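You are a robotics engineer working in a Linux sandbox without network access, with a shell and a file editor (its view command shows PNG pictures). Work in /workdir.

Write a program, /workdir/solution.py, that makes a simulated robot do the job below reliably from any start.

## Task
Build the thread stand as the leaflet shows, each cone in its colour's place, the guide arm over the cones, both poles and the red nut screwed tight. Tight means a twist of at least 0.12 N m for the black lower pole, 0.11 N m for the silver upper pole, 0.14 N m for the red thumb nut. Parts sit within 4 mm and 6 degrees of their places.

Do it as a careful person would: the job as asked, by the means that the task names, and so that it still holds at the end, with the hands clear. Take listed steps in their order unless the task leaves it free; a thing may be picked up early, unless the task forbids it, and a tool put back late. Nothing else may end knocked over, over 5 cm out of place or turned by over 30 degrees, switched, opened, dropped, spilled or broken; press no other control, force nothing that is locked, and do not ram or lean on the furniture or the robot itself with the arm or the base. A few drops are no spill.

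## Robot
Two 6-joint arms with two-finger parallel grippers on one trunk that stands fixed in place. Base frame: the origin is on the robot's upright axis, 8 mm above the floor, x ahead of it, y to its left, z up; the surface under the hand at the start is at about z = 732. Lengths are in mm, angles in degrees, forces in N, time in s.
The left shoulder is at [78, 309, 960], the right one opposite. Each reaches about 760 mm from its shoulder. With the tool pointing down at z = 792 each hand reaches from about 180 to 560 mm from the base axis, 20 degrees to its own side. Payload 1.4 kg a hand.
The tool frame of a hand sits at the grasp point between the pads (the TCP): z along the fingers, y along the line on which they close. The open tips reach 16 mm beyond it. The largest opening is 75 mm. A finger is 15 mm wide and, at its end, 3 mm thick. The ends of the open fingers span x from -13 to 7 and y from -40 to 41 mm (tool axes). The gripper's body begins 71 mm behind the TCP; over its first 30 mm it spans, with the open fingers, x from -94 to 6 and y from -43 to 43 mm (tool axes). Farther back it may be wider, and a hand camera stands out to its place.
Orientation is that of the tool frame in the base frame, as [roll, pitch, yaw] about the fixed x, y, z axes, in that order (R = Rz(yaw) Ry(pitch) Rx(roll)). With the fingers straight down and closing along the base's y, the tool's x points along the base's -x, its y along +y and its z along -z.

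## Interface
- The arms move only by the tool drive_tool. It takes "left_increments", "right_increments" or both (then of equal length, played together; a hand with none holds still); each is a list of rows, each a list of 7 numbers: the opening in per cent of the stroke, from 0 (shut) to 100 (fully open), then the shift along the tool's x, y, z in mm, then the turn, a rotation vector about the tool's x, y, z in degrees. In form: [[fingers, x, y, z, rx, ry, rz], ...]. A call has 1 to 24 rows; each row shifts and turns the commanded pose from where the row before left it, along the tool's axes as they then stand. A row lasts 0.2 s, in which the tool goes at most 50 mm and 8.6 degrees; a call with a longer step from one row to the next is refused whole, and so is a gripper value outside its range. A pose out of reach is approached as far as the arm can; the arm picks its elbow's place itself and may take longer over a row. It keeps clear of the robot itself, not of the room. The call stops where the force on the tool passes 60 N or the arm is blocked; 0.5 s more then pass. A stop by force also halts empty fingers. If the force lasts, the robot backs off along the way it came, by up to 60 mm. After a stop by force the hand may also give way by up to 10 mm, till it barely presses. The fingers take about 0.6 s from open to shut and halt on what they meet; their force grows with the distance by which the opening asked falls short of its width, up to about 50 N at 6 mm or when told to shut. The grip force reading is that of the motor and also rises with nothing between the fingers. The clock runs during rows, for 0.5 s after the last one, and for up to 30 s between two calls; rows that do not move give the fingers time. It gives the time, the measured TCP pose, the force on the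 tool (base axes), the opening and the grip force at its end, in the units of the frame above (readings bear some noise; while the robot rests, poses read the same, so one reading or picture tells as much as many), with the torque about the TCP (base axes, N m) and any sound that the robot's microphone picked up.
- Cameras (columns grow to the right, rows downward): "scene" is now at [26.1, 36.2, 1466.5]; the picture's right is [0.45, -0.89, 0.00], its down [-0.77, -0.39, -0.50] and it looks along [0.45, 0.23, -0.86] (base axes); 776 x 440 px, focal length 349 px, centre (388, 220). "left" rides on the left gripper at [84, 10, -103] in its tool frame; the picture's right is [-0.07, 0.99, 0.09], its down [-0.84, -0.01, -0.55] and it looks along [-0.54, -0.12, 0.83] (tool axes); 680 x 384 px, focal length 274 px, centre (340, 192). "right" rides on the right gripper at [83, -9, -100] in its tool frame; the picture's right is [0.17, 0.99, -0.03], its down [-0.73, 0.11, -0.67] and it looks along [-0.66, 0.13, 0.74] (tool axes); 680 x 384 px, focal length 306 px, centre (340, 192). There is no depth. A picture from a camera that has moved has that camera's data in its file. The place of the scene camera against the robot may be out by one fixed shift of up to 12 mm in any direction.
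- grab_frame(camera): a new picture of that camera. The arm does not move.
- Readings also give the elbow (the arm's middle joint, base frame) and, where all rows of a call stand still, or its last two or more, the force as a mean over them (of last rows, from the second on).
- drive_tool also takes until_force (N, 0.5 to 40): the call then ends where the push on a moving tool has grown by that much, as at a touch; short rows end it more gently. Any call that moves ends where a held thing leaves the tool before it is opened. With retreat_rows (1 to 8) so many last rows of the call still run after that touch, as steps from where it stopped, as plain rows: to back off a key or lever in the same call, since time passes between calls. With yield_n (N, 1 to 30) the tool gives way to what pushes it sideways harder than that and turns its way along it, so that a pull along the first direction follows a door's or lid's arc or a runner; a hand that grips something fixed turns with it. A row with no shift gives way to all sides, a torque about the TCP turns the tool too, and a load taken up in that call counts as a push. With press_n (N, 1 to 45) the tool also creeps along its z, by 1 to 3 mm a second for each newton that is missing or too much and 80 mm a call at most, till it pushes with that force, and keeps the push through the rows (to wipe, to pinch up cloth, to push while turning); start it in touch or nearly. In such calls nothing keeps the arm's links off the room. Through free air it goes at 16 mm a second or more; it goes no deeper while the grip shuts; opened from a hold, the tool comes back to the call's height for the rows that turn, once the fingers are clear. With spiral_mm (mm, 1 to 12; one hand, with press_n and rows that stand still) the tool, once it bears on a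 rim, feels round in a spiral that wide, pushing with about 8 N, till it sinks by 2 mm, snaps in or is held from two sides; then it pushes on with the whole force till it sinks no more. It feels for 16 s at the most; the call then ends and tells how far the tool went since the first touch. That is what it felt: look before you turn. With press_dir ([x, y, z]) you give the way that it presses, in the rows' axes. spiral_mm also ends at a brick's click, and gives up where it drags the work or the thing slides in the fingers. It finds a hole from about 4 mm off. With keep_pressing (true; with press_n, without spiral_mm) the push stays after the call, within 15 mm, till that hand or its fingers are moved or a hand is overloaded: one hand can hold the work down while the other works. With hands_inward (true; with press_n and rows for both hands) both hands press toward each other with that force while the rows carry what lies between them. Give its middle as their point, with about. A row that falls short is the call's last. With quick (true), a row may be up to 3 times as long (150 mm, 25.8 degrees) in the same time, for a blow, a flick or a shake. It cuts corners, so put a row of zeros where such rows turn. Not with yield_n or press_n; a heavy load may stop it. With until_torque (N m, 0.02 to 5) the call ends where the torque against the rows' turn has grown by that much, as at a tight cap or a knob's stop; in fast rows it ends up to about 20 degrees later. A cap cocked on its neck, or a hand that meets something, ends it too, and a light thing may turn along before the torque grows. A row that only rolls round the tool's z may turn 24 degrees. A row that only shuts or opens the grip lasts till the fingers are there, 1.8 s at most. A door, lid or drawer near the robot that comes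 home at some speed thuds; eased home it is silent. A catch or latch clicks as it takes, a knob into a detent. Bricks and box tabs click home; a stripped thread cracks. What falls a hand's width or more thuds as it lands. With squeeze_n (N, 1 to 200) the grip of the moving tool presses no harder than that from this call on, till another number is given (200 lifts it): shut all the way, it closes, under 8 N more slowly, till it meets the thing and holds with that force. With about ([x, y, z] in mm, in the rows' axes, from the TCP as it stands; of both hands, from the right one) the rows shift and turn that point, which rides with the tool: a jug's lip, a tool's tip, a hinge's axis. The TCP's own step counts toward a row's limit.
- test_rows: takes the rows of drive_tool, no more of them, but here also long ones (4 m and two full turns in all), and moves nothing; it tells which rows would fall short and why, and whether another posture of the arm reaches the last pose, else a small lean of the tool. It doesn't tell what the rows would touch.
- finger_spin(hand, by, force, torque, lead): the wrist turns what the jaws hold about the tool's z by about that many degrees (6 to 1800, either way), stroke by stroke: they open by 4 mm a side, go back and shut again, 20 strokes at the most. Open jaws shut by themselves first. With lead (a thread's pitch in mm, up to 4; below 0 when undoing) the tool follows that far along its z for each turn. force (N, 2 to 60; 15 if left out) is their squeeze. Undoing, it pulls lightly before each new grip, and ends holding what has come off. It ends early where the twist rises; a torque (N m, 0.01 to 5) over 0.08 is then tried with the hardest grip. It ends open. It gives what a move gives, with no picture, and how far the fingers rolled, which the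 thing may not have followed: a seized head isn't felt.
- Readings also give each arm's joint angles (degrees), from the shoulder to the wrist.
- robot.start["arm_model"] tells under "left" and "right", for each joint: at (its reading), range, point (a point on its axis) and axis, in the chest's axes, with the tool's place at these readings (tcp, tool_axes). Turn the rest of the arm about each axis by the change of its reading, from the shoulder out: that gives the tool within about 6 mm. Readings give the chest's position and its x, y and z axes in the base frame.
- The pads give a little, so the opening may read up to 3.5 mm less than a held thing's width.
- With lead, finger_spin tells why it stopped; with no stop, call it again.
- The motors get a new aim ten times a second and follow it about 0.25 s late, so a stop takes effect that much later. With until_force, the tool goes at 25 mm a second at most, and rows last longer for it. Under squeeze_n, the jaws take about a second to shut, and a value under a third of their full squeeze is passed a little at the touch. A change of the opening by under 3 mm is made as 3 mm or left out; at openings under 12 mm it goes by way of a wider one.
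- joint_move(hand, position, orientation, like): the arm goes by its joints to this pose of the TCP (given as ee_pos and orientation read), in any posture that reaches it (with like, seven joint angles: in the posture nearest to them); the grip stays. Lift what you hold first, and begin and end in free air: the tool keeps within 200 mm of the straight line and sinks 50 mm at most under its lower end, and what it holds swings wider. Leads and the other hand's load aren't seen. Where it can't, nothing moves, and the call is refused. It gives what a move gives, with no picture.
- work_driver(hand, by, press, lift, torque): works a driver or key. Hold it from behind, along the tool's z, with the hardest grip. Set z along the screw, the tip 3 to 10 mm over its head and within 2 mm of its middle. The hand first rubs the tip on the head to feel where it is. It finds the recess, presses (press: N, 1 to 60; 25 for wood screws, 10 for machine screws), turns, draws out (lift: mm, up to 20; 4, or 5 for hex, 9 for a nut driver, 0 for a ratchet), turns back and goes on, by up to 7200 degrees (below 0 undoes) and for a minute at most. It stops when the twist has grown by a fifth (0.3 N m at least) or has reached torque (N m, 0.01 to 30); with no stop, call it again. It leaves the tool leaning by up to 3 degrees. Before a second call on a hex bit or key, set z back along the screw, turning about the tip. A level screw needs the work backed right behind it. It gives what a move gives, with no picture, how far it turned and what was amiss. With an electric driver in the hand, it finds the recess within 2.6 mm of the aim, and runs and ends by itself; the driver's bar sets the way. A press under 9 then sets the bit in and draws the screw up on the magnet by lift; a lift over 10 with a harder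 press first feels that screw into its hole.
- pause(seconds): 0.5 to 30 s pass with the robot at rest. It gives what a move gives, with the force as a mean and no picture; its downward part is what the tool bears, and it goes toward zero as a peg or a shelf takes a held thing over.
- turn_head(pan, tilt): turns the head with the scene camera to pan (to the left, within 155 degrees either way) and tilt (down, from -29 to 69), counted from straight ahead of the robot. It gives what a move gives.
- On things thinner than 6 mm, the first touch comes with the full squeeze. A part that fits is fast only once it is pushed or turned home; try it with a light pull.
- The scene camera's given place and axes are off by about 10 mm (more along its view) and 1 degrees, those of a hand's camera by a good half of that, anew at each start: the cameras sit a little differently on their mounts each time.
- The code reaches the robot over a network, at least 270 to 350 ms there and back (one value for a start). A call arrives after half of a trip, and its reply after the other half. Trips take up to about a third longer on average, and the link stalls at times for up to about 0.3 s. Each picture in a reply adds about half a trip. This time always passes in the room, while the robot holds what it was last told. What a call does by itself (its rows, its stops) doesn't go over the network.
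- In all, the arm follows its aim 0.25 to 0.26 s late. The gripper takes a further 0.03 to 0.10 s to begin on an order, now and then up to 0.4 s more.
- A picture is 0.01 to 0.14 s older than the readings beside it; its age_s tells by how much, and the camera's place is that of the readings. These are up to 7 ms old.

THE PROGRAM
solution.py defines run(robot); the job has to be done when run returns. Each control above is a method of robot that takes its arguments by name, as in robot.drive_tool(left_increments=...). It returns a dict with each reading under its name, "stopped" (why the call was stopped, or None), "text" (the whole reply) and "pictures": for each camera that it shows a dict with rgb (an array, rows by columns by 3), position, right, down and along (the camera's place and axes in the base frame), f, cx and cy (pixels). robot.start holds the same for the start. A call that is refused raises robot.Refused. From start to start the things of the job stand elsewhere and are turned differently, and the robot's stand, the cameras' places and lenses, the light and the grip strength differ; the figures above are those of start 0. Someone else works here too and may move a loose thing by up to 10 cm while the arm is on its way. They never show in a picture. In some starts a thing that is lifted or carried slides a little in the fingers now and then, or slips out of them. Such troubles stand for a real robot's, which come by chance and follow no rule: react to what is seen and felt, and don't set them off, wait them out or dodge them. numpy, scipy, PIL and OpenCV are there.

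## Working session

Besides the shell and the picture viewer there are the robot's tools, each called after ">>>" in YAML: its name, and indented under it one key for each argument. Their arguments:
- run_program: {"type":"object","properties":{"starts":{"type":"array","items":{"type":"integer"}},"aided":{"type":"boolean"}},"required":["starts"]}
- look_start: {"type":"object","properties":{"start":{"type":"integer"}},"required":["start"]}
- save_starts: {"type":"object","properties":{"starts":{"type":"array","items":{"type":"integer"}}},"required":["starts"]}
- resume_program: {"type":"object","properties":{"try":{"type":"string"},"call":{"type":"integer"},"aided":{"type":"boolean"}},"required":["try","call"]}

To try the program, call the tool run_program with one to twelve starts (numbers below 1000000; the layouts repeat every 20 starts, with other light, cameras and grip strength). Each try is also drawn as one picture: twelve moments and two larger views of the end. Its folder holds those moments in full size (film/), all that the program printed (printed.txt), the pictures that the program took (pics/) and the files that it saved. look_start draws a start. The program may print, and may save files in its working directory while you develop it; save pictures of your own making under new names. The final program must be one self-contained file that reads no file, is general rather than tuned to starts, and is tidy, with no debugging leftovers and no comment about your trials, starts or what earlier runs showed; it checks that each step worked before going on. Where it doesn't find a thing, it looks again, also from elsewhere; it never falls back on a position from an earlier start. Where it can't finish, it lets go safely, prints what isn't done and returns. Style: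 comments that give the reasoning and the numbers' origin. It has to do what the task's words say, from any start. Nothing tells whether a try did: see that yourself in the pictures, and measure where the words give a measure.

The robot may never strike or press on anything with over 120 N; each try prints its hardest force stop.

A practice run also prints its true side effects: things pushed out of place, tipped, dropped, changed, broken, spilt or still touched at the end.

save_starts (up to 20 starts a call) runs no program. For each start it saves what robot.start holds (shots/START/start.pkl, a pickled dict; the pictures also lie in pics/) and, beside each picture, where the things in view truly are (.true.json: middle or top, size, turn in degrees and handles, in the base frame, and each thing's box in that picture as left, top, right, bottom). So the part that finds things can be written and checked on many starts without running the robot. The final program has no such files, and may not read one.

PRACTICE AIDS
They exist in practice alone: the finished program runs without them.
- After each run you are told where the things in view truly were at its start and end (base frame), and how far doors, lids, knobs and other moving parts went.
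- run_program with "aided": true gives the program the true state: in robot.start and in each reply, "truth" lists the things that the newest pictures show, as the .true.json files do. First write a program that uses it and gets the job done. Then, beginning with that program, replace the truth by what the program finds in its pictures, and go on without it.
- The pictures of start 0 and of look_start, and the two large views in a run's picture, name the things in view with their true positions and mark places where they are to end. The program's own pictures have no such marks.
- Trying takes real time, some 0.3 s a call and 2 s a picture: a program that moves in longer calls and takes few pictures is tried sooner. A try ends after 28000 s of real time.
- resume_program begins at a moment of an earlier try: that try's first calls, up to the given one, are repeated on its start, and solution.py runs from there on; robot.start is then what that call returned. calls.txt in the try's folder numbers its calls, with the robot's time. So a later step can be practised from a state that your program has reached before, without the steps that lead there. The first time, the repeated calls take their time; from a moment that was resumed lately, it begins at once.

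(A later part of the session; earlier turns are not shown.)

```bash
cd /workdir; ls; wc -l src/*.py; cat f.sh build.sh; cat full.py
```

```text
__pycache__
ba.pkl
ba.py
ba2.py
build.sh
ckl.py
core.py
drop.py
dv.py
eng.py
err.py
err2.py
ex.py
f.sh
fall.py
ff.py
full.py
inhand.py
jumps.py
kfit.py
ld.py
lf.py
lg.py
lib0.py
mock.py
mont.py
old16
old17
old19
p.py
p2.py
pics
poses.pkl
rec.py
rp.py
runs
shots
sm.py
snap
snapt.py
solution.py
src
src_bak1
src_bak2
src_bak3
src_bak4
st.py
start0
sub.py
sv.py
svall.py
t1.py
t2.py
t3.py
t4.py
t5.py
tr.py
tt.py
v
x.sh
yaws.py
   164 src/a_geom.py
   166 src/b_shapes.py
   325 src/c_kin.py
   328 src/d_world.py
   438 src/e_find.py
   224 src/f_motion.py
   186 src/g_look.py
   205 src/h_plan.py
   343 src/i_skills.py
   216 src/j_main.py
  2595 total
#!/bin/bash
# f.sh [args of full.go]
cd /workdir; cat src/[a-y]_*.py > core.py; echo "import sys; sys.path.insert(0,'/workdir')
import full
def run(robot): full.go(robot,$1)" > solution.py; python3 -c "import full"; python3 -m pyflakes core.py 2>/dev/null | grep -v "'trace'\|'debug'"
#!/bin/bash
# build.sh [extra files appended for practice]
cd /workdir; cat src/[a-y]_*.py > core.py; cat core.py "$@" > solution.py; python3 -c "import ast;ast.parse(open('solution.py').read())"
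"""practice wrapper round core.build: log, overlays, checkpoints"""
import sys; sys.path.insert(0,'/workdir')
from dv import *
from rec import Rec
import core,traceback,builtins
S={}
def debug(*a):
    print(S['rig'].robot.n,*a,file=S['f'],flush=True)
def trace(rig,h,tag,thing,seat):
    r=rig.reply;extra=[l for l in r['text'].split('\n') if not l.startswith(('left','right','chest','head','t:')) and l.strip()]
    debug('  ',tag,turn(-Z*yaw_of(rig.arms[h].pose()))@(thing.point(thing.axis)-seat.entry()),'m %.2f'%(thing.match or 0),'F',r[h+'_force'],r[h+'_finger_gap'])
core.trace=trace;core.debug=debug;core.print=lambda *a:debug('!!',*a)
_ku=core.keep_up
def ku(w,v):
    before=list(w.things);f=_ku(w,v)
    if S:
        cv2.imwrite(f"d/o{S['rig'].robot.n:04d}.jpg",overlay(w,v),[1,88])
        gone=[(t.kind,t.pose()[:2,3].round().tolist()) for t in before if t not in w.things]
        if gone or not f: debug('forgot',gone,'found',len(f))
    return f
core.keep_up=ku
_rf=core.refit
def rf(w,v,t):
    A=t.pose();m=t.support;ok=_rf(w,v,t)
    if ok and S and (t.parent is not w.table or apart(A,t.pose())[0]>4): debug('refit',t.kind,'%.1f mm %.1f deg'%apart(A,t.pose()),'%.2f>%.2f'%(m,t.support))
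    return ok
core.refit=rf
_call=Rig.call
def call(self,c,**k):
    s=_call(self,c,**k);extra=[l for l in self.reply['text'].split('\n') if not l.startswith(('left','right','chest','head','t:')) and l.strip()]
    if extra: debug('  >',' | '.join(extra)[:160])
    return s
Rig.call=call
def ck(name):
    rig=S['rig'];robot=rig.robot;rig.robot=None;pickle.dump((robot.n,rig,S['res']),open(f'd/ck_{robot.n}.pkl','wb'));rig.robot=robot
    debug('== done',name,'t=%.0f'%rig.reply['t'],'real %.0f cpu %.0f'%(time.time()-S['t0'],time.process_time()))
class Enough(Exception): pass
def memo(f):
    def g(rig,*a,**k):
        i=S['i'];S['i']+=1
        if i<len(S['res']): return S['res'][i]
        if i>=S['upto']: raise Enough
        r=f(rig,*a,**k);S['res'].append(r)
        if i==0: debug(r,[(k,len(rig.world.all(k))) for k in KIT if len(rig.world.all(k))!=KIT[k]],'foot',rig.world.one('foot').pose()[:3,3],'size',rig.world.belief.x[rig.world.size])
        ck('%d %s'%(i,' '.join(getattr(x,'__name__',None) or getattr(x,'kind','') for x in a[:2])));return r
    return g
core.persist=memo(core.persist)
def start(robot,path=None,upto=99):
    if path:
        n,rig,res=pickle.load(open(path,'rb'));rig.robot=Rec(robot,n)
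        for t in rig.world.things: t.shape=SHAPES[t.kind]
    else: rig=Rig(Rec(robot));res=[]
    S.update(rig=rig,res=res,i=0,f=open('d/out.txt','w'),t0=time.time(),upto=upto);return rig
def go(robot,path=None,upto=99):
    rig=start(robot,path,upto)
    try:
        for _ in build(rig): pass
        debug('BUILT');print('built')
    except Enough: pass
    except Exception as e: debug('FAILED',traceback.format_exc()[-900:]);print('failed',S['i'],repr(e)[:150])
    try: clear_hands(rig);overlook(rig)
    except Exception as e: debug('END',repr(e))
    ck('end')
```

```bash
cd /workdir; cat src/i_skills.py
```

```text
# ----------------------------------------------------------------------------
# Taking, setting down, inserting and screwing.
# ----------------------------------------------------------------------------
def check_hold(rig, hand):
    """The pads give, so the opening reads up to 3.5 mm less than the part's width."""
    thing = rig.world.held(hand)
    if thing and rig.arms[hand].gap < GRIPS[thing.kind].width * 0.8 - 3.5:
        thing.put(rig.world.table, pose(p=level(thing.pose()[:3, 3])), np.zeros(6))
        rig.world.miss(thing)
        raise Trouble("the %s slipped out of the fingers" % thing.kind)


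def reach_for(rig, hand, thing, tool):
    """Bring the open fingers round a part, looking at it on the way. tool() is the pose for it."""
    world, gap, planned = rig.world, GRIPS[thing.kind].gap, tool()
    rig.park(OTHER[hand])
    rig.fingers(hand, gap)
    if not thing.built:
        look_at(rig, hand, thing, 30, 260)
    for attempt in range(4):
        if thing not in world.things or apart(planned, tool())[0] > 20:
            raise Trouble("the %s is no longer where it was" % thing.kind)
        aim = backed_off(tool())
        rig.go(hand, aim)
        view = rig.look(hand)
        if thing not in view.found and not attempt:
            if not confirm(rig, hand, thing) and thing in world.things and thing.parent is world.table:
                world.dismiss(thing)
        elif thing in world.things and apart(aim, backed_off(tool()))[0] < 4:
            break
    if thing not in world.things or Room(world, hand, [thing], True).along([backed_off(tool()), tool()], gap) < 1:
        raise Trouble("the way to the %s isn't free" % thing.kind)
    if rig.line(hand, between(backed_off(tool()), tool(), 0.3), tool(), step=8):
        raise Trouble("the hand met something beside the %s" % thing.kind)
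    rig.look(hand)
    if thing not in world.things:
        raise Trouble("the %s is no longer where it was" % thing.kind)
    rig.settle(hand, tool(), 0.8, 0.9)


def grasp(rig, hand, thing):
    """Shut slowly at first; at full speed, the pad that arrives first flicks a light part aside."""
    for squeeze in (6, GRIPS[thing.kind].squeeze):
        rig.fingers(hand, 0, squeeze_n=squeeze)


def take(rig, thing, carry):
    hold, grip = carry.hold, GRIPS[thing.kind]
    hand, arm, yaw = hold.hand, rig.arms[hold.hand], carry.source.ways[hold][1]

    def tool():
        stance = min(stances(thing.pose(), arm.root), key=lambda stance: abs(wrap(stance[0] - yaw)))
        return hold.tool(thing, thing.pose(), *stance)

    reach_for(rig, hand, thing, tool)
    grasp(rig, hand, thing)
    # The pads centre the part between them, and may square one that leans.
    local = inv(arm.pose()) @ thing.pose()
    askew = swing(local[:3, 2], local[:3, 2] * (1, 0, 1)) * (tilt_of(thing.pose()) > 5)
    local = turned(local, askew / 2, Z * (15 - hold.bite))
    local[1, 3] -= apply(local, (thing.axis + Z * hold.height) * thing.scale())[1]
    thing.put(arm, local, np.zeros(6))
    thing.loosen(thing.doubt(Z * 8, (0.5, 0.2, 0.5), np.add((0.6, 1.0, 0.6), norm(askew) / 2)))
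    if abs(carry.source.ways[hold][2]) > FALLEN:
        thing.loosen(thing.leeway())
    rig.holds[hand] = hold
    check_hold(rig, hand)
    stopped = rig.line(hand, shifted(arm.pose(), Z * grip.lift), step=7)
    check_hold(rig, hand)
    if stopped:
        raise Trouble("the %s doesn't come free" % thing.kind)


def over(thing, T, yaw, lean=0.0):
    """The tool pose that brings a held part to T. A round part may head any way, so the hand heads to yaw."""
    local = thing.relative()
    axis = local[:3, 2]
    across = unit(Y - axis * axis[1])
    R = turn(Z * yaw) @ turn(Y * lean) @ np.array([np.cross(across, axis), across, axis])
    if thing.kind == "guide arm":
        R = turn(Z * (heading(T[:3, 0]) - heading(R @ local[:3, 0]))) @ R
    mouth = thing.axis * thing.scale()
    return pose(R, apply(T, mouth) - R @ apply(local, mouth))


def let_go(rig, hand, parent, T):
    """Open the fingers and draw back; the part stays on parent, about at T."""
    thing = rig.world.held(hand)
    rig.relax(hand)
    rig.fingers(hand, GRIPS[thing.kind].gap)
    thing.put(parent, inv(parent.pose()) @ T, lying(0, thing.kind in CARRIERS or on_its_side(T)))
    thing.loosen(thing.leeway())
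    withdraw(rig, hand)


def withdraw(rig, hand):
    rig.line(hand, backed_off(rig.arms[hand].pose()), step=8)


def set_down(rig, hand, stop):
    """Put the held part on the table."""
    world, thing = rig.world, rig.world.held(hand)

    def aim(up):
        T = over(thing, stop.pose, *stop.ways[rig.holds[hand]][1:])
        lowest = apply(T, [*apply(thing.relative(), thing.shape.cloud * thing.scale()), *TIP_CORNERS])[:, 2].min()
        return shifted(T, Z * (world.table_z() + up - lowest))

    rig.go(hand, aim(25))
    rig.look(hand)
    rig.line(hand, aim(5), step=6)
    rig.settle(hand, aim(4), 2, 2)
    rig.line(hand, aim(-2.5), step=2, touching=True)
    check_hold(rig, hand)
    let_go(rig, hand, world.table, stop.pose)
    rig.look(hand)


def insert(rig, hand, seat, yaw):
    """Line the held part up over its seat, and lower it until it rests there. Returns the cameras that see it."""
    world, arm, thing = rig.world, rig.arms[hand], rig.world.held(hand)

    def aim(sunk, aside=0.0):
        return shifted(over(thing, seat.pose(thing, sunk), yaw), aside)

    def sunk():
        return (seat.entry() - thing.point(thing.axis))[2]

    def lower(to, aside, step):
        rig.line(hand, aim(to, aside), step=step, touching=True, until_force=22)
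        trace(rig, hand, "lower %.0f" % to, thing, seat)

    def stir(to, aside):
        """Circle and rock while pushing; that frees a part that is cocked in the mouth. It ends turning clockwise."""
        T = aim(to, aside)
        rig.line(hand, *[shifted(turned(T, Z * -4 * np.sin(a * RAD), seat.entry()), turn(Z * a) @ X * 1.3)
                         for a in range(0, 720, 60)], T, step=3, touching=True)
        trace(rig, hand, "stir %.0f" % to, thing, seat)

    def look():
        check_hold(rig, hand)
        return [t for camera in cameras for t in rig.look(camera).found]

    def across(y, p, d):
        return abs(abs(wrap(y - yaw)) - 90) / 2 + abs(p - 25) / 2 + d / 4

    rig.go(hand, aim(-18))
    if seat.on.kind == "spindle":
        seat.on.loosen(0.5 * seat.on.leeway()[:, 3:])       # it rocks in its hole
    # The hand's own camera can't tell how far out the part is; the other one, from the side, can.
    way = [body for T in (aim(seat.free), aim(seat.free / 2), backed_off(aim(seat.free)))
           for body in world.arm_bodies(hand, arm.solve(T), STROKE)]
    cameras, ahead = [hand], turn(Z * yaw) @ X
    if thing.kind not in CONES and watch(rig, OTHER[hand], seat.entry() + Z * 2, across, way):
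        cameras.append(OTHER[hand])
    for attempt in range(7):
        if seat.on not in look() and seat.on.kind in CARRIERS:
            raise Trouble("the %s isn't where it was" % seat.on.kind)
        # A part that lands on the rim skates forward as the wrist bends, so aim short of the hole.
        # Later tries go round that aim, in case the pictures are a little off.
        aside = -ahead * (1.1 if attempt or thing.kind == "eyelet" else 0.6)
        aside += 0.6 * np.sqrt(max(attempt - 1, 0)) * turn(Z * 137.5 * attempt) @ ahead
        rig.line(hand, aim(-5, aside), step=5, until_force=22)
        rig.look(hand)
        rig.settle(hand, aim(-3, aside), 0.6)
        trace(rig, hand, "hover", thing, seat)
        # A part that is caught on the rim seems to sink by up to 3 mm, as the arm bends.
        lower(min(seat.free + 3, 6.5), aside, 2)
        if sunk() < 3.8:
            stir(min(seat.free + 3, 6.5), aside)
        if seat.free > 5 and sunk() > 3.8:
            # It follows a leaning spindle, which is where it should be at the bottom.
            aside = level(seat.on.point(seat.at - Z * seat.free) - seat.entry())
            if seat.free > 25:
                lower(seat.free - 12, aside, 5)
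                rig.aims.pop(hand, None)        # what it lacks here is sag, not pressure
            lower(seat.free + 3.5, aside - ahead, 3)
            if seat.free - 12 < sunk() < seat.free - 1:
                stir(min(seat.free + 3.5, sunk() + 9), aside)
        rig.relax(hand)
        if seat.on.kind == "guide arm":
            seat.on.loosen(0.1 * seat.on.leeway()[:, 5:])       # the poles twist a little under a push
        look()
        trace(rig, hand, "rest", thing, seat)
        beside = norm(level(seat.entry() - thing.point(thing.axis))) > max(2, 0.8 * seat.free)
        if -np.clip(0.6 * seat.free, 1.3, 3) < sunk() - seat.free < 2.5 + 0.1 * seat.free and not beside:
            return cameras
        if thing.kind in THREADS:
            # A light pull tells whether the thread has taken; a long one would drag the stand along.
            before = sunk()
            rig.line(hand, shifted(arm.pose(), Z * 5), step=2, touching=True)
            look()
            trace(rig, hand, "pulled", thing, seat)
            fast = sunk() > before - 1.2
            rig.relax(hand)
            if fast:
                return cameras
        rig.line(hand, shifted(arm.pose(), Z * (max(sunk(), 0) + 9)), step=5)
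        if attempt % 2:
            thing.loosen(thing.leeway())        # it may have slid in the fingers
    raise Trouble("the %s doesn't find its seat" % thing.kind)


def leave(rig, hand, seat, cameras):
    """Let go of a part in its seat, and see that it stays there."""
    world, thing = rig.world, rig.world.held(hand)
    T = seat.pose(thing, seat.free)
    thing.built = True
    let_go(rig, hand, seat.on.root(), T)
    if seat.free > 10:      # it went down so far on its pin that it can't have come off
        rig.look(hand)
        trace(rig, hand, "left", thing, seat)
        return
    thing.loosen(lying(1.5, height=1))
    seen = [thing in rig.look(camera).found for camera in cameras]
    trace(rig, hand, "left", thing, seat)
    if not any(seen) and not confirm(rig, hand, thing):
        world.forget(thing)
        raise Trouble("the %s doesn't show in its seat" % thing.kind)
    off = norm((thing.pose() - seat.pose(thing, seat.free))[:3, 3] * (1, 1, thing.kind not in THREADS))
    if off > max(2.8, seat.free - 1):
        thing.built = False
        raise Trouble("the %s sits beside its seat" % thing.kind)


def twist(rig, hand, thing, by, down=0.0, **options):
    """Turn the hand clockwise about a part's axis. Returns the torque against it at the end, in N m."""
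    T, about, count = shifted(rig.arms[hand].pose(), -Z * down), thing.pose()[:3, 3], int(abs(by) / 7) + 1
    rig.line(hand, *[turned(T, -Z * by * (i + 1) / count, about) for i in range(count)], touching=down > 0, **options)
    lever = rig.arms[hand].pose()[:3, 3] - about
    return rig.reply[hand + "_ft_torque"][2] + np.cross(lever / 1000, rig.reply[hand + "_force"])[2]


LEAD = 1.25         # mm a turn: the studs are M8
TIGHT = 0.2         # N m beyond the arm's friction: the task's 0.11 to 0.14, and room for the reading's error
DRAG = 0.7          # degrees by which tightening the nut takes the guide arm along


def screw(rig, thing, seat, short=-np.inf):
    """Turn a part that sits on its thread until it is down and tight, or only until it is short mm from that."""
    grip, strokes = GRIPS[thing.kind], plan_strokes(rig.world, thing)
    if strokes is None:
        raise Trouble("no hand can turn the %s" % thing.kind)
    hold, first, last = strokes
    hand, arm, friction = hold.hand, rig.arms[hold.hand], seat.friction
    debug("strokes", strokes)

    def tool():
        return hold.tool(thing, thing.pose(), first)

    def left_to_go():
        return seat.depth - (seat.entry() - thing.pose()[:3, 3])[2]

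    def regrip(sunk):
        rig.relax(hand)
        rig.fingers(hand, grip.width + 13)
        twist(rig, hand, thing, wrap(yaw_of(arm.pose()) - first))
        thing.local = shifted(thing.local, -Z * np.clip(left_to_go(), 0, sunk))
        thing.loosen(lying(0, height=0.3))
        rig.look(hand)
        rig.settle(hand, tool(), 1.2, 1.6)

    def tighten():
        """A stop on torque lets the arm spring back, which can undo the thread. So end with
        small steps that only go forward; the pads slip before anything can strip."""
        twists = []
        while len(twists) < 8 and (len(twists) < 2 or min(twists[-2:]) < 1.4 * TIGHT):
            twists.append(twist(rig, hand, thing, 5) - np.median(friction))
        debug(" final", np.array(twists), left_to_go(), np.median(friction))
        return sorted(twists[-4:])[-2] > TIGHT

    reach_for(rig, hand, thing, tool)
    lead, squeeze, stalls, idle = LEAD * (first - last) / 360, grip.squeeze, 2 * thing.tight, 0
    for stroke in range(int((max(left_to_go(), 0) + 6) / lead) + 6):
        if left_to_go() < short:
            break
        if not stroke:
            grasp(rig, hand, thing)
        if rig.fingers(hand, 0, squeeze_n=squeeze) < 0.8 * grip.width - 3.5:
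            raise Trouble("the %s isn't between the fingers" % thing.kind)
        if (stalls > 1 or idle > 3) and left_to_go() < 2:
            if tighten():
                thing.tight = True
                thing.put(thing.parent, inv(thing.parent.pose()) @ seat.pose(thing, seat.depth), lying(0.2, 0, 0.3, 0.2))
                break
            squeeze, stalls, idle = grip.squeeze + 8, 1, 0
            regrip(0)
            continue
        # A light push lets the thread take.
        torque = twist(rig, hand, thing, first - last, 3.0 * (stroke < 2 and left_to_go() > 2), until_torque=0.25)
        stalls = stalls + 1 if rig.reply["stopped"] or torque > np.median(friction) + TIGHT else 0
        debug(" stroke", stroke, "%.2f %.1f" % (torque, left_to_go()), thing.match, rig.reply["stopped"])
        idle += left_to_go() < 0.1
        if not stalls and left_to_go() > 1:
            friction.append(torque)
        regrip(lead)
    else:
        raise Trouble("the %s doesn't get tight" % thing.kind)
    rig.fingers(hand, grip.gap)
    withdraw(rig, hand)


def skew(guide):
    """How far the guide arm's bar is turned from the row of cones."""
    return wrap(heading(guide.relative()[:3, 0]))


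def square(rig, guide):
    """The guide arm swings freely until the nut is tight. If it stands askew, shut the fingers
    lightly where its bar or its spoke should be. At its ends, a degree makes 2 mm."""
    world = rig.world
    hand = nearest_hand(guide.pose()[:3, 3])
    for _ in range(5):
        rig.park(OTHER[hand])
        guide.loosen(guide.leeway()[:, 5:])
        guide.steady = False
        if not confirm(rig, hand, guide):
            guide.loosen(4 * guide.leeway()[:, 5:])
            raise Trouble("the guide arm doesn't show over the cones")
        debug(" skew", skew(guide))
        if abs(skew(guide) - DRAG) < 1.1:
            return
        T = turned(guide.pose(), -Z * np.clip(skew(guide) - DRAG, -15, 15), guide.point(guide.axis))
        rooms = {hand: Room(world, hand, close_work=True) for hand in HANDS}
        pinches = [(hand, tool_at(apply(T, at), heading(T[:3, 0]) + spin + back, pitch, 6))
                   for at, spin in (((0, -8, 2), 90), ((-70, -36.8, 2), 0), ((70, -36.8, 2), 0))
                   for hand, back, pitch in itertools.product(HANDS, (0, 180), (24, 36, 48))]
        costs = [access_cost(rooms[hand], tool, STROKE, 10) for hand, tool in pinches]
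        if min(costs) == np.inf:
            break
        hand, tool = pinches[np.argmin(costs)]
        rig.park(OTHER[hand])
        rig.fingers(hand, STROKE)
        rig.go(hand, backed_off(tool))
        rig.line(hand, tool, step=8)
        rig.settle(hand, tool, 0.5)
        for opening in (55, 40, 28, 0, 45):
            rig.fingers(hand, opening, squeeze_n=6)
        withdraw(rig, hand)
    if abs(skew(guide)) > 3:
        raise Trouble("the guide arm stays askew")
```

```bash
cd /workdir; cat src/h_plan.py src/j_main.py
```

```text
# ----------------------------------------------------------------------------
# Choosing grips. The stand is too far and too high for fingers that point straight
# down, so they lean forward. They always close level, across the part's axis.
# ----------------------------------------------------------------------------
class Grip:
    """How a kind of part is held. places: where on its axis the pads may take it, and how far
    behind their tips (low parts get the very tips); lift: what frees it from where it stands."""

    def __init__(self, places, width, squeeze, lift=30.0):
        self.places, self.width, self.squeeze, self.lift = places, width, squeeze, lift
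        self.gap = min(STROKE, width + 18)


GRIPS = {
    "lower pole": Grip([(95, 11), (65, 11)], 16.5, 45), "upper pole": Grip([(70, 11), (45, 11)], 15.0, 45),
    "spindle": Grip([(60, 11), (85, 11)], 7.4, 50, lift=55), "dish": Grip([(9, 0)], 20.2, 40),
    "centre": Grip([(12, 0), (20, 0), (20, 7)], 35.0, 30), "guide arm": Grip([(9.5, 0)], 20.6, 50),
    "nut": Grip([(8, 0), (13, 3.5)], 28.5, 26), "eyelet": Grip([(9.5, 0), (12.5, 3.5)], 13.8, 25),
    "foot": Grip([(FOOT_TOP + 5.5, 0)], 23.0, 40, lift=0), **{cone: Grip([(76, 9)], 46.0, 25) for cone in CONES},
}
YAWS = np.array(sorted(range(-100, 101, 10), key=abs))      # from the arm's own direction
PITCHES = sorted({*range(-180, 180, 6), 45, 51, 56})    # finer where the arm reaches farthest
BEST_PITCH = 36     # leaves the wrist mid-range over the stand and the camera a good view


def tool_at(point, yaw, pitch, bite, floor=0.0):
    """The tool pose that has a point between the pads, bite behind the tips, which stay off the floor.
    At the very tips it is the lower corner of a leaning pad that holds."""
    R = tool_turn(yaw, pitch)
    T = pose(R, point - R @ (0 if bite else pitch / 12, 0, 15 - bite))
    return shifted(T, Z * max(0.0, floor + 1.5 - apply(T, TIP_CORNERS)[:, 2].min()))


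class Hold(NamedTuple):
    """A hand's place on a part; pitch counts from the part's axis, side from the guide arm's bar."""
    hand: str
    height: float
    bite: float
    pitch: float
    side: float = None

    def tool(self, thing, T, yaw, lean=0.0):
        """The tool pose with the part at T, its axis leaning by lean toward the hand's heading yaw."""
        floor = (thing.shape.cloud @ T[2, :3]).min() * thing.scale() + T[2, 3]
        point = apply(T, (thing.axis + Z * self.height) * thing.scale())
        return tool_at(point, yaw, wrap(self.pitch - lean), self.bite, floor)


class Seat:
    """Where a part goes: its axis meets the point `at` of the thing `on`, and from there it sinks
    by depth, the last mm of that (thread) by being screwed."""

    def __init__(self, kind, on, at, depth, thread=0.0):
        self.kind, self.on, self.at = kind, on, at
        self.depth, self.free = depth * on.scale(), (depth - thread) * on.scale()
        self.friction = [0.08]      # N m that the arm reads while the part turns freely

    def entry(self):
        return self.on.point(self.at)

    def pose(self, thing, sunk):
        """The pose of the part when it has sunk so far; it heads as the foot does."""
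        R = self.on.root().pose()[:3, :3]
        return pose(R, self.entry() - Z * sunk - R @ thing.axis * thing.scale())


def backed_off(T):
    """Where the hand waits before it takes a part and after it has let go."""
    return shifted(T, Z * 12 - 45 * T[:3, 2])


def access_cost(room, T, gap, lift, limit=np.inf):
    """How awkward it is to reach a tool pose from behind and to go straight up from it; inf if it can't be
    done or is above limit. A stretched arm strays, so a straight elbow counts."""
    arm, poses = room.arm, [backed_off(T), T, shifted(T, Z * lift)]
    cost = abs(wrap(yaw_of(T) - heading(T[:3, 3] - arm.root))) / 4
    q = arm.solve(T) if cost < limit else None
    if joint_room(q) < 0:
        return np.inf
    least = min(joint_room(q), *(joint_room(arm.solve(P)) for P in poses[::2]))
    cost += 1.2 * max(0, 15 - least) + 0.6 * max(0, 60 - q[2])
    clear = room.around(q, gap, 20) if least >= 0 and cost < limit else 0
    if clear > 3.5 and cost + 3 * (20 - clear) < limit:
        clear = room.along(poses, gap, clear)
    return cost + 3 * (20 - clear) if clear > 3.5 else np.inf


def fits_hand(thing, T, tool):
    """Whether the part at T stays clear of the palm and the camera."""
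    P = apply(T, thing.shape.cloud * thing.scale())
    return all(shape.distance(apply(inv(B), P)).min() > 5 for shape, B, _ in hand_bodies(tool, 0)[2:])


FALLEN = 35     # degrees; a part that is tilted less only leans on something


def on_its_side(T):
    return FALLEN < tilt_of(T) < 180 - FALLEN


def stances(T, root):
    """(yaw, lean): the headings from which level jaws can take a part at T, and how far it leans that way."""
    axis, spin = T[:3, 2], heading(T[:3, 0])
    if on_its_side(T):
        return [(heading(axis), tilt_of(T)), (heading(axis) + 180, -tilt_of(T))]
    axes = [(yaw, turn(-Z * yaw) @ axis) for yaw in spin + np.round(heading(T[:3, 3] - root) - spin, -1) + YAWS]
    return [(yaw, np.arctan2(ahead, up) / RAD) for yaw, (ahead, aside, up) in axes if abs(aside) < np.sin(11 * RAD)]


class Stop:
    """A pose in which a part rests, with (cost, yaw, lean) for each Hold that a hand can have on it there."""

    def __init__(self, world, thing, T, lift, only=None, reserved=()):
        self.pose, self.ways, grip = T, {}, GRIPS[thing.kind]
        for hand in (hand for hand in HANDS if norm(level(T[:3, 3] - ROOTS[hand])) < 820):
            room = Room(world, hand, [thing], True, reserved)
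            for (yaw, lean), place, pitch in itertools.product(stances(T, ROOTS[hand]), grip.places, PITCHES):
                side = round(yaw - heading(T[:3, 0])) % 360 if thing.kind == "guide arm" else None
                hold = Hold(hand, *place, pitch, side)
                upright = abs(lean) < FALLEN
                if -45 < wrap(pitch - lean) < 85 and (hold.bite or upright) and (only is None or hold in only):
                    extra = 4 * grip.places.index(place) + abs(pitch - BEST_PITCH) / 4 * upright
                    tool, limit = hold.tool(thing, T, yaw, lean), self.ways.get(hold, [np.inf])[0] - extra
                    cost = access_cost(room, tool, grip.gap, lift, limit)
                    if cost < limit and fits_hand(thing, T, tool):
                        self.ways[hold] = cost + extra, yaw, lean
        self.cost = min((way[0] for way in self.ways.values()), default=np.inf)


class Carry(NamedTuple):
    cost: float
    hold: Hold
    source: Stop
    target: Stop


def easiest_carry(source, target):
    costs = {hold: way[0] + target.ways[hold][0] for hold, way in source.ways.items() if hold in target.ways}
    hold = min(costs, key=costs.get, default=None)
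    return Carry(costs.get(hold, np.inf), hold, source, target)


def free_spots(world, thing):
    """Roomy places on the table: between the arms, and close in front of each, where its wrist turns farthest."""
    taken = np.vstack([t.point(t.shape.cloud[::4]) for t in world.things if t is not thing])
    spots = np.array([(x, y, world.table_z()) for x in range(250, 600, 20) for y in range(-400, 620, 20)
                      if within_reach(world, (x, y), 35 + thing.shape.radius)])
    room = np.array([norm(level(taken - spot), axis=1).min() for spot in spots]) - thing.shape.radius
    best = {np.argmax(np.minimum(room, 70) - 0.35 * norm(level(spots - (*wish, 0)), axis=1) - 999 * (room < 15))
            for wish in ((380, 0), (300, 0), (470, 0), (320, 300), (320, -300))}
    return [spots[i] for i in best if room[i] >= 15]


def table_stops(world, thing, fallen, only=None, reserved=()):
    """Stops on the bare table. A fallen part is turned upright by way of lying with its top away from the arm."""
    stops = []
    for spot in free_spots(world, thing):
        away = heading(spot - ROOTS["left" if spot[1] > 0 else "right"])
        turns = [turn(Z * (away + spin)) for spin in ((0, -90, 90, 180) if thing.kind == "guide arm" else (0,))]
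        turns *= thing.kind != "spindle"
        if (fallen or not turns) and thing.kind in FALLEN_TILTS:
            turns += [turn(Z * (away + spin)) @ turn(Y * FALLEN_TILTS[thing.kind][-1]) for spin in (0, 180)]
            turns += [turn(X * 180)] * int(tilt_of(thing.pose()) > 180 - FALLEN)
        for R in turns:
            T = shifted(resting_pose(thing.kind, R, thing.scale()), spot)
            stops.append(Stop(world, thing, T, 30, only, reserved))
    return stops


def plan_carry(world, thing, goal, detours=True):
    """The first Carry on the easiest way to a goal Stop, with the cost of the whole way (inf if there is none).
    Where no one hold suits both ends, the part is set down on the table and taken anew."""
    source = Stop(world, thing, thing.pose(), GRIPS[thing.kind].lift)
    direct = easiest_carry(source, goal)
    detour = 90 if "pole" in thing.kind else 40     # a pole left standing by itself may topple
    if not detours or direct.cost <= source.cost + goal.cost + detour:
        return direct
    stops = table_stops(world, thing, tilt_of(thing.pose()) > FALLEN)
    best = {stop: easiest_carry(stop, goal) for stop in [source, *stops]}
    for _, a, b in itertools.product(range(3), best, stops):
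        first = easiest_carry(a, b)
        if first.cost + detour + best[b].cost < best[a].cost:
            best[a] = first._replace(cost=first.cost + detour + best[b].cost)
    return best[source]


def plan_strokes(world, thing):
    """(Hold, first yaw, last yaw) of the widest clockwise stroke on a part that is screwed."""
    grip, T, best = GRIPS[thing.kind], thing.pose(), (-np.inf, None)
    for hand in HANDS:
        room = Room(world, hand, [thing], close_work=True)
        for pitch, place in itertools.product(range(0, 85, 6), grip.places):
            hold, run = Hold(hand, *place, pitch), []
            for yaw in heading(T[:3, 3] - room.arm.root) + np.arange(-60, 61, 10):
                tool = hold.tool(thing, shifted(T, -Z * 4), yaw)      # it sinks as it is screwed
                q = room.arm.solve(tool)
                free = (joint_room(q) > 5 and room.around(q, grip.gap, 12) > 10
                        and fits_hand(thing, T, tool) and joint_room(room.arm.solve(backed_off(tool))) > 0)
                run = run + [(yaw, q[2])] if free else []
                merit = len(run) - abs(pitch - BEST_PITCH) / 20 - max(0, 60 - min([60] + [e for _, e in run])) / 10
                if len(run) > 2 and merit > best[0]:
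                    best = merit, (hold, run[-1][0], run[0][0])
    return best[1]


# ----------------------------------------------------------------------------
# The job.
# ----------------------------------------------------------------------------
def clear_hands(rig):
    """Get both arms free of the work, put down what they still hold, and park them."""
    world = rig.world
    for hand in sorted(HANDS, key=lambda hand: world.held(hand) is not None):
        arm = rig.arms[hand]
        with suppress(Trouble):
            check_hold(rig, hand)
        rig.relax(hand)
        thing = world.held(hand)
        if thing is None and rig.opening[hand] == 0:
            rig.fingers(hand, min(STROKE, arm.gap + 15))
        room, T = Room(world, hand), arm.pose()
        if room.around(arm.q) < 10:
            ways = [shifted(T, Z * up) for up in (30, 60, 110)] + [backed_off(T)] * (thing is None)
            with suppress(Trouble):
                rig.line(hand, max(ways, key=lambda way: room.along([between(T, way, 0.8), way], enough=20)), step=8)
        if thing:
            stops = table_stops(world, thing, False, [rig.holds[hand]])
            for stop in sorted((stop for stop in stops if stop.ways), key=lambda stop: stop.cost):
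                with suppress(NoWay):
                    set_down(rig, hand, stop)
                    break
        with suppress(NoWay):
            rig.park(hand)


def persist(rig, step, *arguments, tries=8):
    """Do a step; after trouble, get clear, look again and repeat it."""
    for left in reversed(range(tries)):
        try:
            return step(rig, *arguments)
        except Trouble as trouble:
            if not left:
                raise
            print("Trying again:", trouble)
            with suppress(Trouble):
                clear_hands(rig)
            overlook(rig)


def set_aside(rig, thing, reserved=()):
    """Move a loose part to a free place on the table."""
    source = Stop(rig.world, thing, thing.pose(), 30)
    stops = table_stops(rig.world, thing, tilt_of(thing.pose()) > FALLEN, reserved=reserved)
    carry = min((easiest_carry(source, stop) for stop in stops), key=lambda carry: carry.cost, default=None)
    if carry is None or carry.hold is None:
        raise Trouble("no hand can set the %s aside" % thing.kind)
    debug("aside", thing.kind, thing.pose()[:3, 3], carry.hold, carry.target.pose[:3, 2:].T)
    take(rig, thing, carry)
    set_down(rig, carry.hold.hand, carry.target)


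def unload(rig, carrier):
    """Move what lies on the guide arm or the foot to the table."""
    for thing in loose_parts(rig.world):
        if thing in rig.world.things and thing.kind not in CARRIERS:
            if carrier.shape.distance(apply(inv(carrier.pose()), thing.point(thing.shape.cloud))).min() < 2:
                set_aside(rig, thing)


FARTHEST_STUD = 600     # mm from a shoulder; by the arm's model, the top of the stand is out of reach beyond 630
FOOT_LEEWAY = 38        # mm that the foot may be slid: well inside the 5 cm that the task allows


def draw_foot_closer(rig, origin):
    """Slide a foot that stands too far away toward the nearer arm, by its boss."""
    world, foot = rig.world, rig.world.one("foot")
    T = foot.pose()
    root = rig.arms[nearest_hand(foot.point(foot.axis))].frames()[0, :3, 3]
    away = level(foot.point(foot.axis) - root)
    others = np.vstack([t.point(t.shape.cloud) for t in world.things if t is not foot])
    shifts = [np.zeros(3)] + [shift for length in (20, 30, FOOT_LEEWAY - 2) for shift in ring(length, 0, 24)
                              if norm(level(T[:3, 3] + shift - origin)) < FOOT_LEEWAY
                              and foot.shape.distance(apply(inv(shifted(T, shift)), others) / foot.scale()).min() > 10]
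    shift = min(shifts, key=lambda shift: norm(away + shift))
    if norm(away) < FARTHEST_STUD or norm(away + shift) > norm(away) - 12:
        return
    carry = easiest_carry(Stop(world, foot, T, 0), Stop(world, foot, shifted(T, shift), 0))
    if carry.hold:
        hand, arm = carry.hold.hand, rig.arms[carry.hold.hand]
        debug("draw", norm(away), shift, carry.hold)
        take(rig, foot, carry)
        goal = shifted(arm.pose(), shift)
        rig.line(hand, goal, step=3, touching=True)
        # It takes about 10 N, for which the soft arm has to aim a centimetre farther.
        lag = level(goal[:3, 3] - arm.pose()[:3, 3])
        rig.line(hand, shifted(goal, unit(lag) * min(norm(lag), 14)), step=2, touching=True)
        let_go(rig, hand, world.table, shifted(T, level(foot.pose()[:3, 3] - T[:3, 3])))
        rig.park(hand)
        overlook(rig)
        if not confirm(rig, hand, foot):
            raise Trouble("the foot doesn't show where it was slid to")
        debug("drawn", foot.pose()[:3, 3] - T[:3, 3], apart(T, foot.pose()))


def stand_before(foot, kind):
    """The bodies of the stand as far as it may be built when a part of this kind is fetched."""
    upper = BOSS_TOP + LOWER_SHOULDER
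    stages = [("lower pole", [FOOT_STUD], BOSS_TOP), ("spindle", FOOT_HOLES, SPINDLE_REST),
              ("dish", FOOT_HOLES, FOOT_TOP), (CONES[0], FOOT_HOLES, CONE_REST), ("upper pole", [FOOT_STUD], upper),
              ("guide arm", [np.subtract(FOOT_STUD, GUIDE_HUB)], upper + UPPER_SHOULDER)]
    count = {"lower pole": 0, "spindle": 2, "dish": 3, "centre": 3, "guide arm": 5, "nut": 6, "eyelet": 6}.get(kind, 4)
    return [(SHAPES[part], pose(foot.pose()[:3, :3], foot.point((*at, z))), foot.scale())
            for part, places, z in stages[:count] for at in places]


def clear_site(rig):
    """Bring forward the parts that the growing stand would shut in."""
    world, foot = rig.world, rig.world.one("foot")
    unload(rig, foot)
    for thing in loose_parts(world):
        if thing in world.things and norm(thing.point(thing.axis) - foot.point(foot.axis)) < 260:
            stand = stand_before(foot, thing.kind)
            later = Stop(world, thing, thing.pose(), 30, reserved=stand).cost
            if later > 45 and later > Stop(world, thing, thing.pose(), 30).cost + 35:
                set_aside(rig, thing, stand)


def fit_part(rig, seat):
    """Bring a loose part of the right kind to a seat. Returns it."""
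    world, kind = rig.world, seat.kind
    overlook(rig)
    for _ in range(6):
        if not look_for(rig, kind, 1 + sum(t.built for t in world.all(kind))):
            raise Trouble("no loose %s can be found" % kind)
        loose = [t for t in world.all(kind) if not t.built]
        if kind == "guide arm":
            unload(rig, loose[0])
        goal = Stop(world, loose[0], seat.pose(loose[0], seat.free), seat.free + 18)
        hand = next((hand for hand in HANDS if world.held(hand) in loose), None)
        if hand is None:
            loose.sort(key=lambda thing: plan_carry(world, thing, goal, False).cost if len(loose) > 1 else 0)
            plans = ((thing, plan_carry(world, thing, goal)) for thing in loose)
            thing, carry = next(((thing, carry) for thing, carry in plans if carry.cost < np.inf), (None, None))
            if carry is None:
                raise Trouble("no hand can bring a %s to its seat" % kind)
            debug(kind, thing.pose()[:3, 3], "%.0f" % carry.cost, carry.hold, carry.target is goal or carry.target.pose[:3, 2:].T)
            hand = carry.hold.hand
            take(rig, thing, carry)
            if carry.target is not goal:
                set_down(rig, hand, carry.target)
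                continue
        if rig.holds[hand] not in goal.ways:
            raise Trouble("the seat of the %s is out of reach" % kind)
        thing = world.held(hand)
        leave(rig, hand, seat, insert(rig, hand, seat, goal.ways[rig.holds[hand]][1]))
        return thing
    raise Trouble("the %s doesn't get to its seat" % kind)


def fit_row(rig, seats):
    """Fill three seats, the farthest first, so that no hand has to reach over a finished one."""
    far = sorted(seats, key=lambda seat: -min(norm(seat.entry() - root) for root in ROOTS.values()))
    parts = {seat: persist(rig, fit_part, seat) for seat in far}
    return [parts[seat] for seat in seats]


def on_spindles(kinds, spindles, rest):
    """Seats on the spindles for parts that come to rest so high over the foot's underside."""
    return [Seat(kind, spindle, Z * SPINDLE_LENGTH, SPINDLE_LENGTH + SPINDLE_REST - rest)
            for kind, spindle in zip(kinds, spindles)]


STEPS = ("finding the kit", "the lower pole", "the spindles", "the dishes", "the centres", "the cones",
         "the upper pole", "the guide arm", "the nut", "the eyelets")


def build(rig):
    """The leaflet's steps in its order; yields after each of STEPS."""
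    cones = persist(rig, survey, tries=3)
    foot = rig.world.one("foot")
    persist(rig, draw_foot_closer, foot.pose()[:3, 3], tries=3)
    persist(rig, clear_site, tries=4)
    yield
    seat = Seat("lower pole", foot, (*FOOT_STUD, STUD_TOP), *THREADS["lower pole"])
    lower = persist(rig, fit_part, seat)
    persist(rig, screw, lower, seat, tries=3)
    yield
    spindles = fit_row(rig, [Seat("spindle", foot, (*at, FOOT_TOP), FOOT_TOP - SPINDLE_REST) for at in FOOT_HOLES])
    yield
    for kinds, rest in ((["dish"] * 3, FOOT_TOP), (["centre"] * 3, CENTRE_REST), (cones, CONE_REST)):
        fit_row(rig, on_spindles(kinds, spindles, rest))
        yield
    seat = Seat("upper pole", lower, Z * LOWER_TOP, *THREADS["upper pole"])
    upper = persist(rig, fit_part, seat)
    persist(rig, screw, upper, seat, tries=3)
    yield
    guide = persist(rig, fit_part, Seat("guide arm", upper, Z * UPPER_TOP, UPPER_TOP - UPPER_SHOULDER))
    yield
    seat = Seat("nut", upper, Z * UPPER_TOP, *THREADS["nut"])
    nut = persist(rig, fit_part, seat)
    persist(rig, screw, nut, seat, 1.5, tries=3)
    persist(rig, square, guide, tries=3)
    persist(rig, screw, nut, seat, tries=3)
    yield
    fit_row(rig, [Seat("eyelet", guide, (*at, GUIDE_TOP), EYELET_STEM) for at in GUIDE_HOLES])
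    # A push at the bar's end can ease the threads below it. A twist of the nut passes through all three.
    persist(rig, screw, nut, seat, tries=3)
    yield


def run(robot):
    rig, done = Rig(robot), 0
    try:
        for _ in build(rig):
            done += 1
        print("The thread stand is built.")
    except Exception as error:      # whatever it is, the hands have to be got clear
        print("Stopped: %s. Not done: %s." % (error, ", ".join(STEPS[done:])))
    with suppress(Trouble):
        clear_hands(rig)
```

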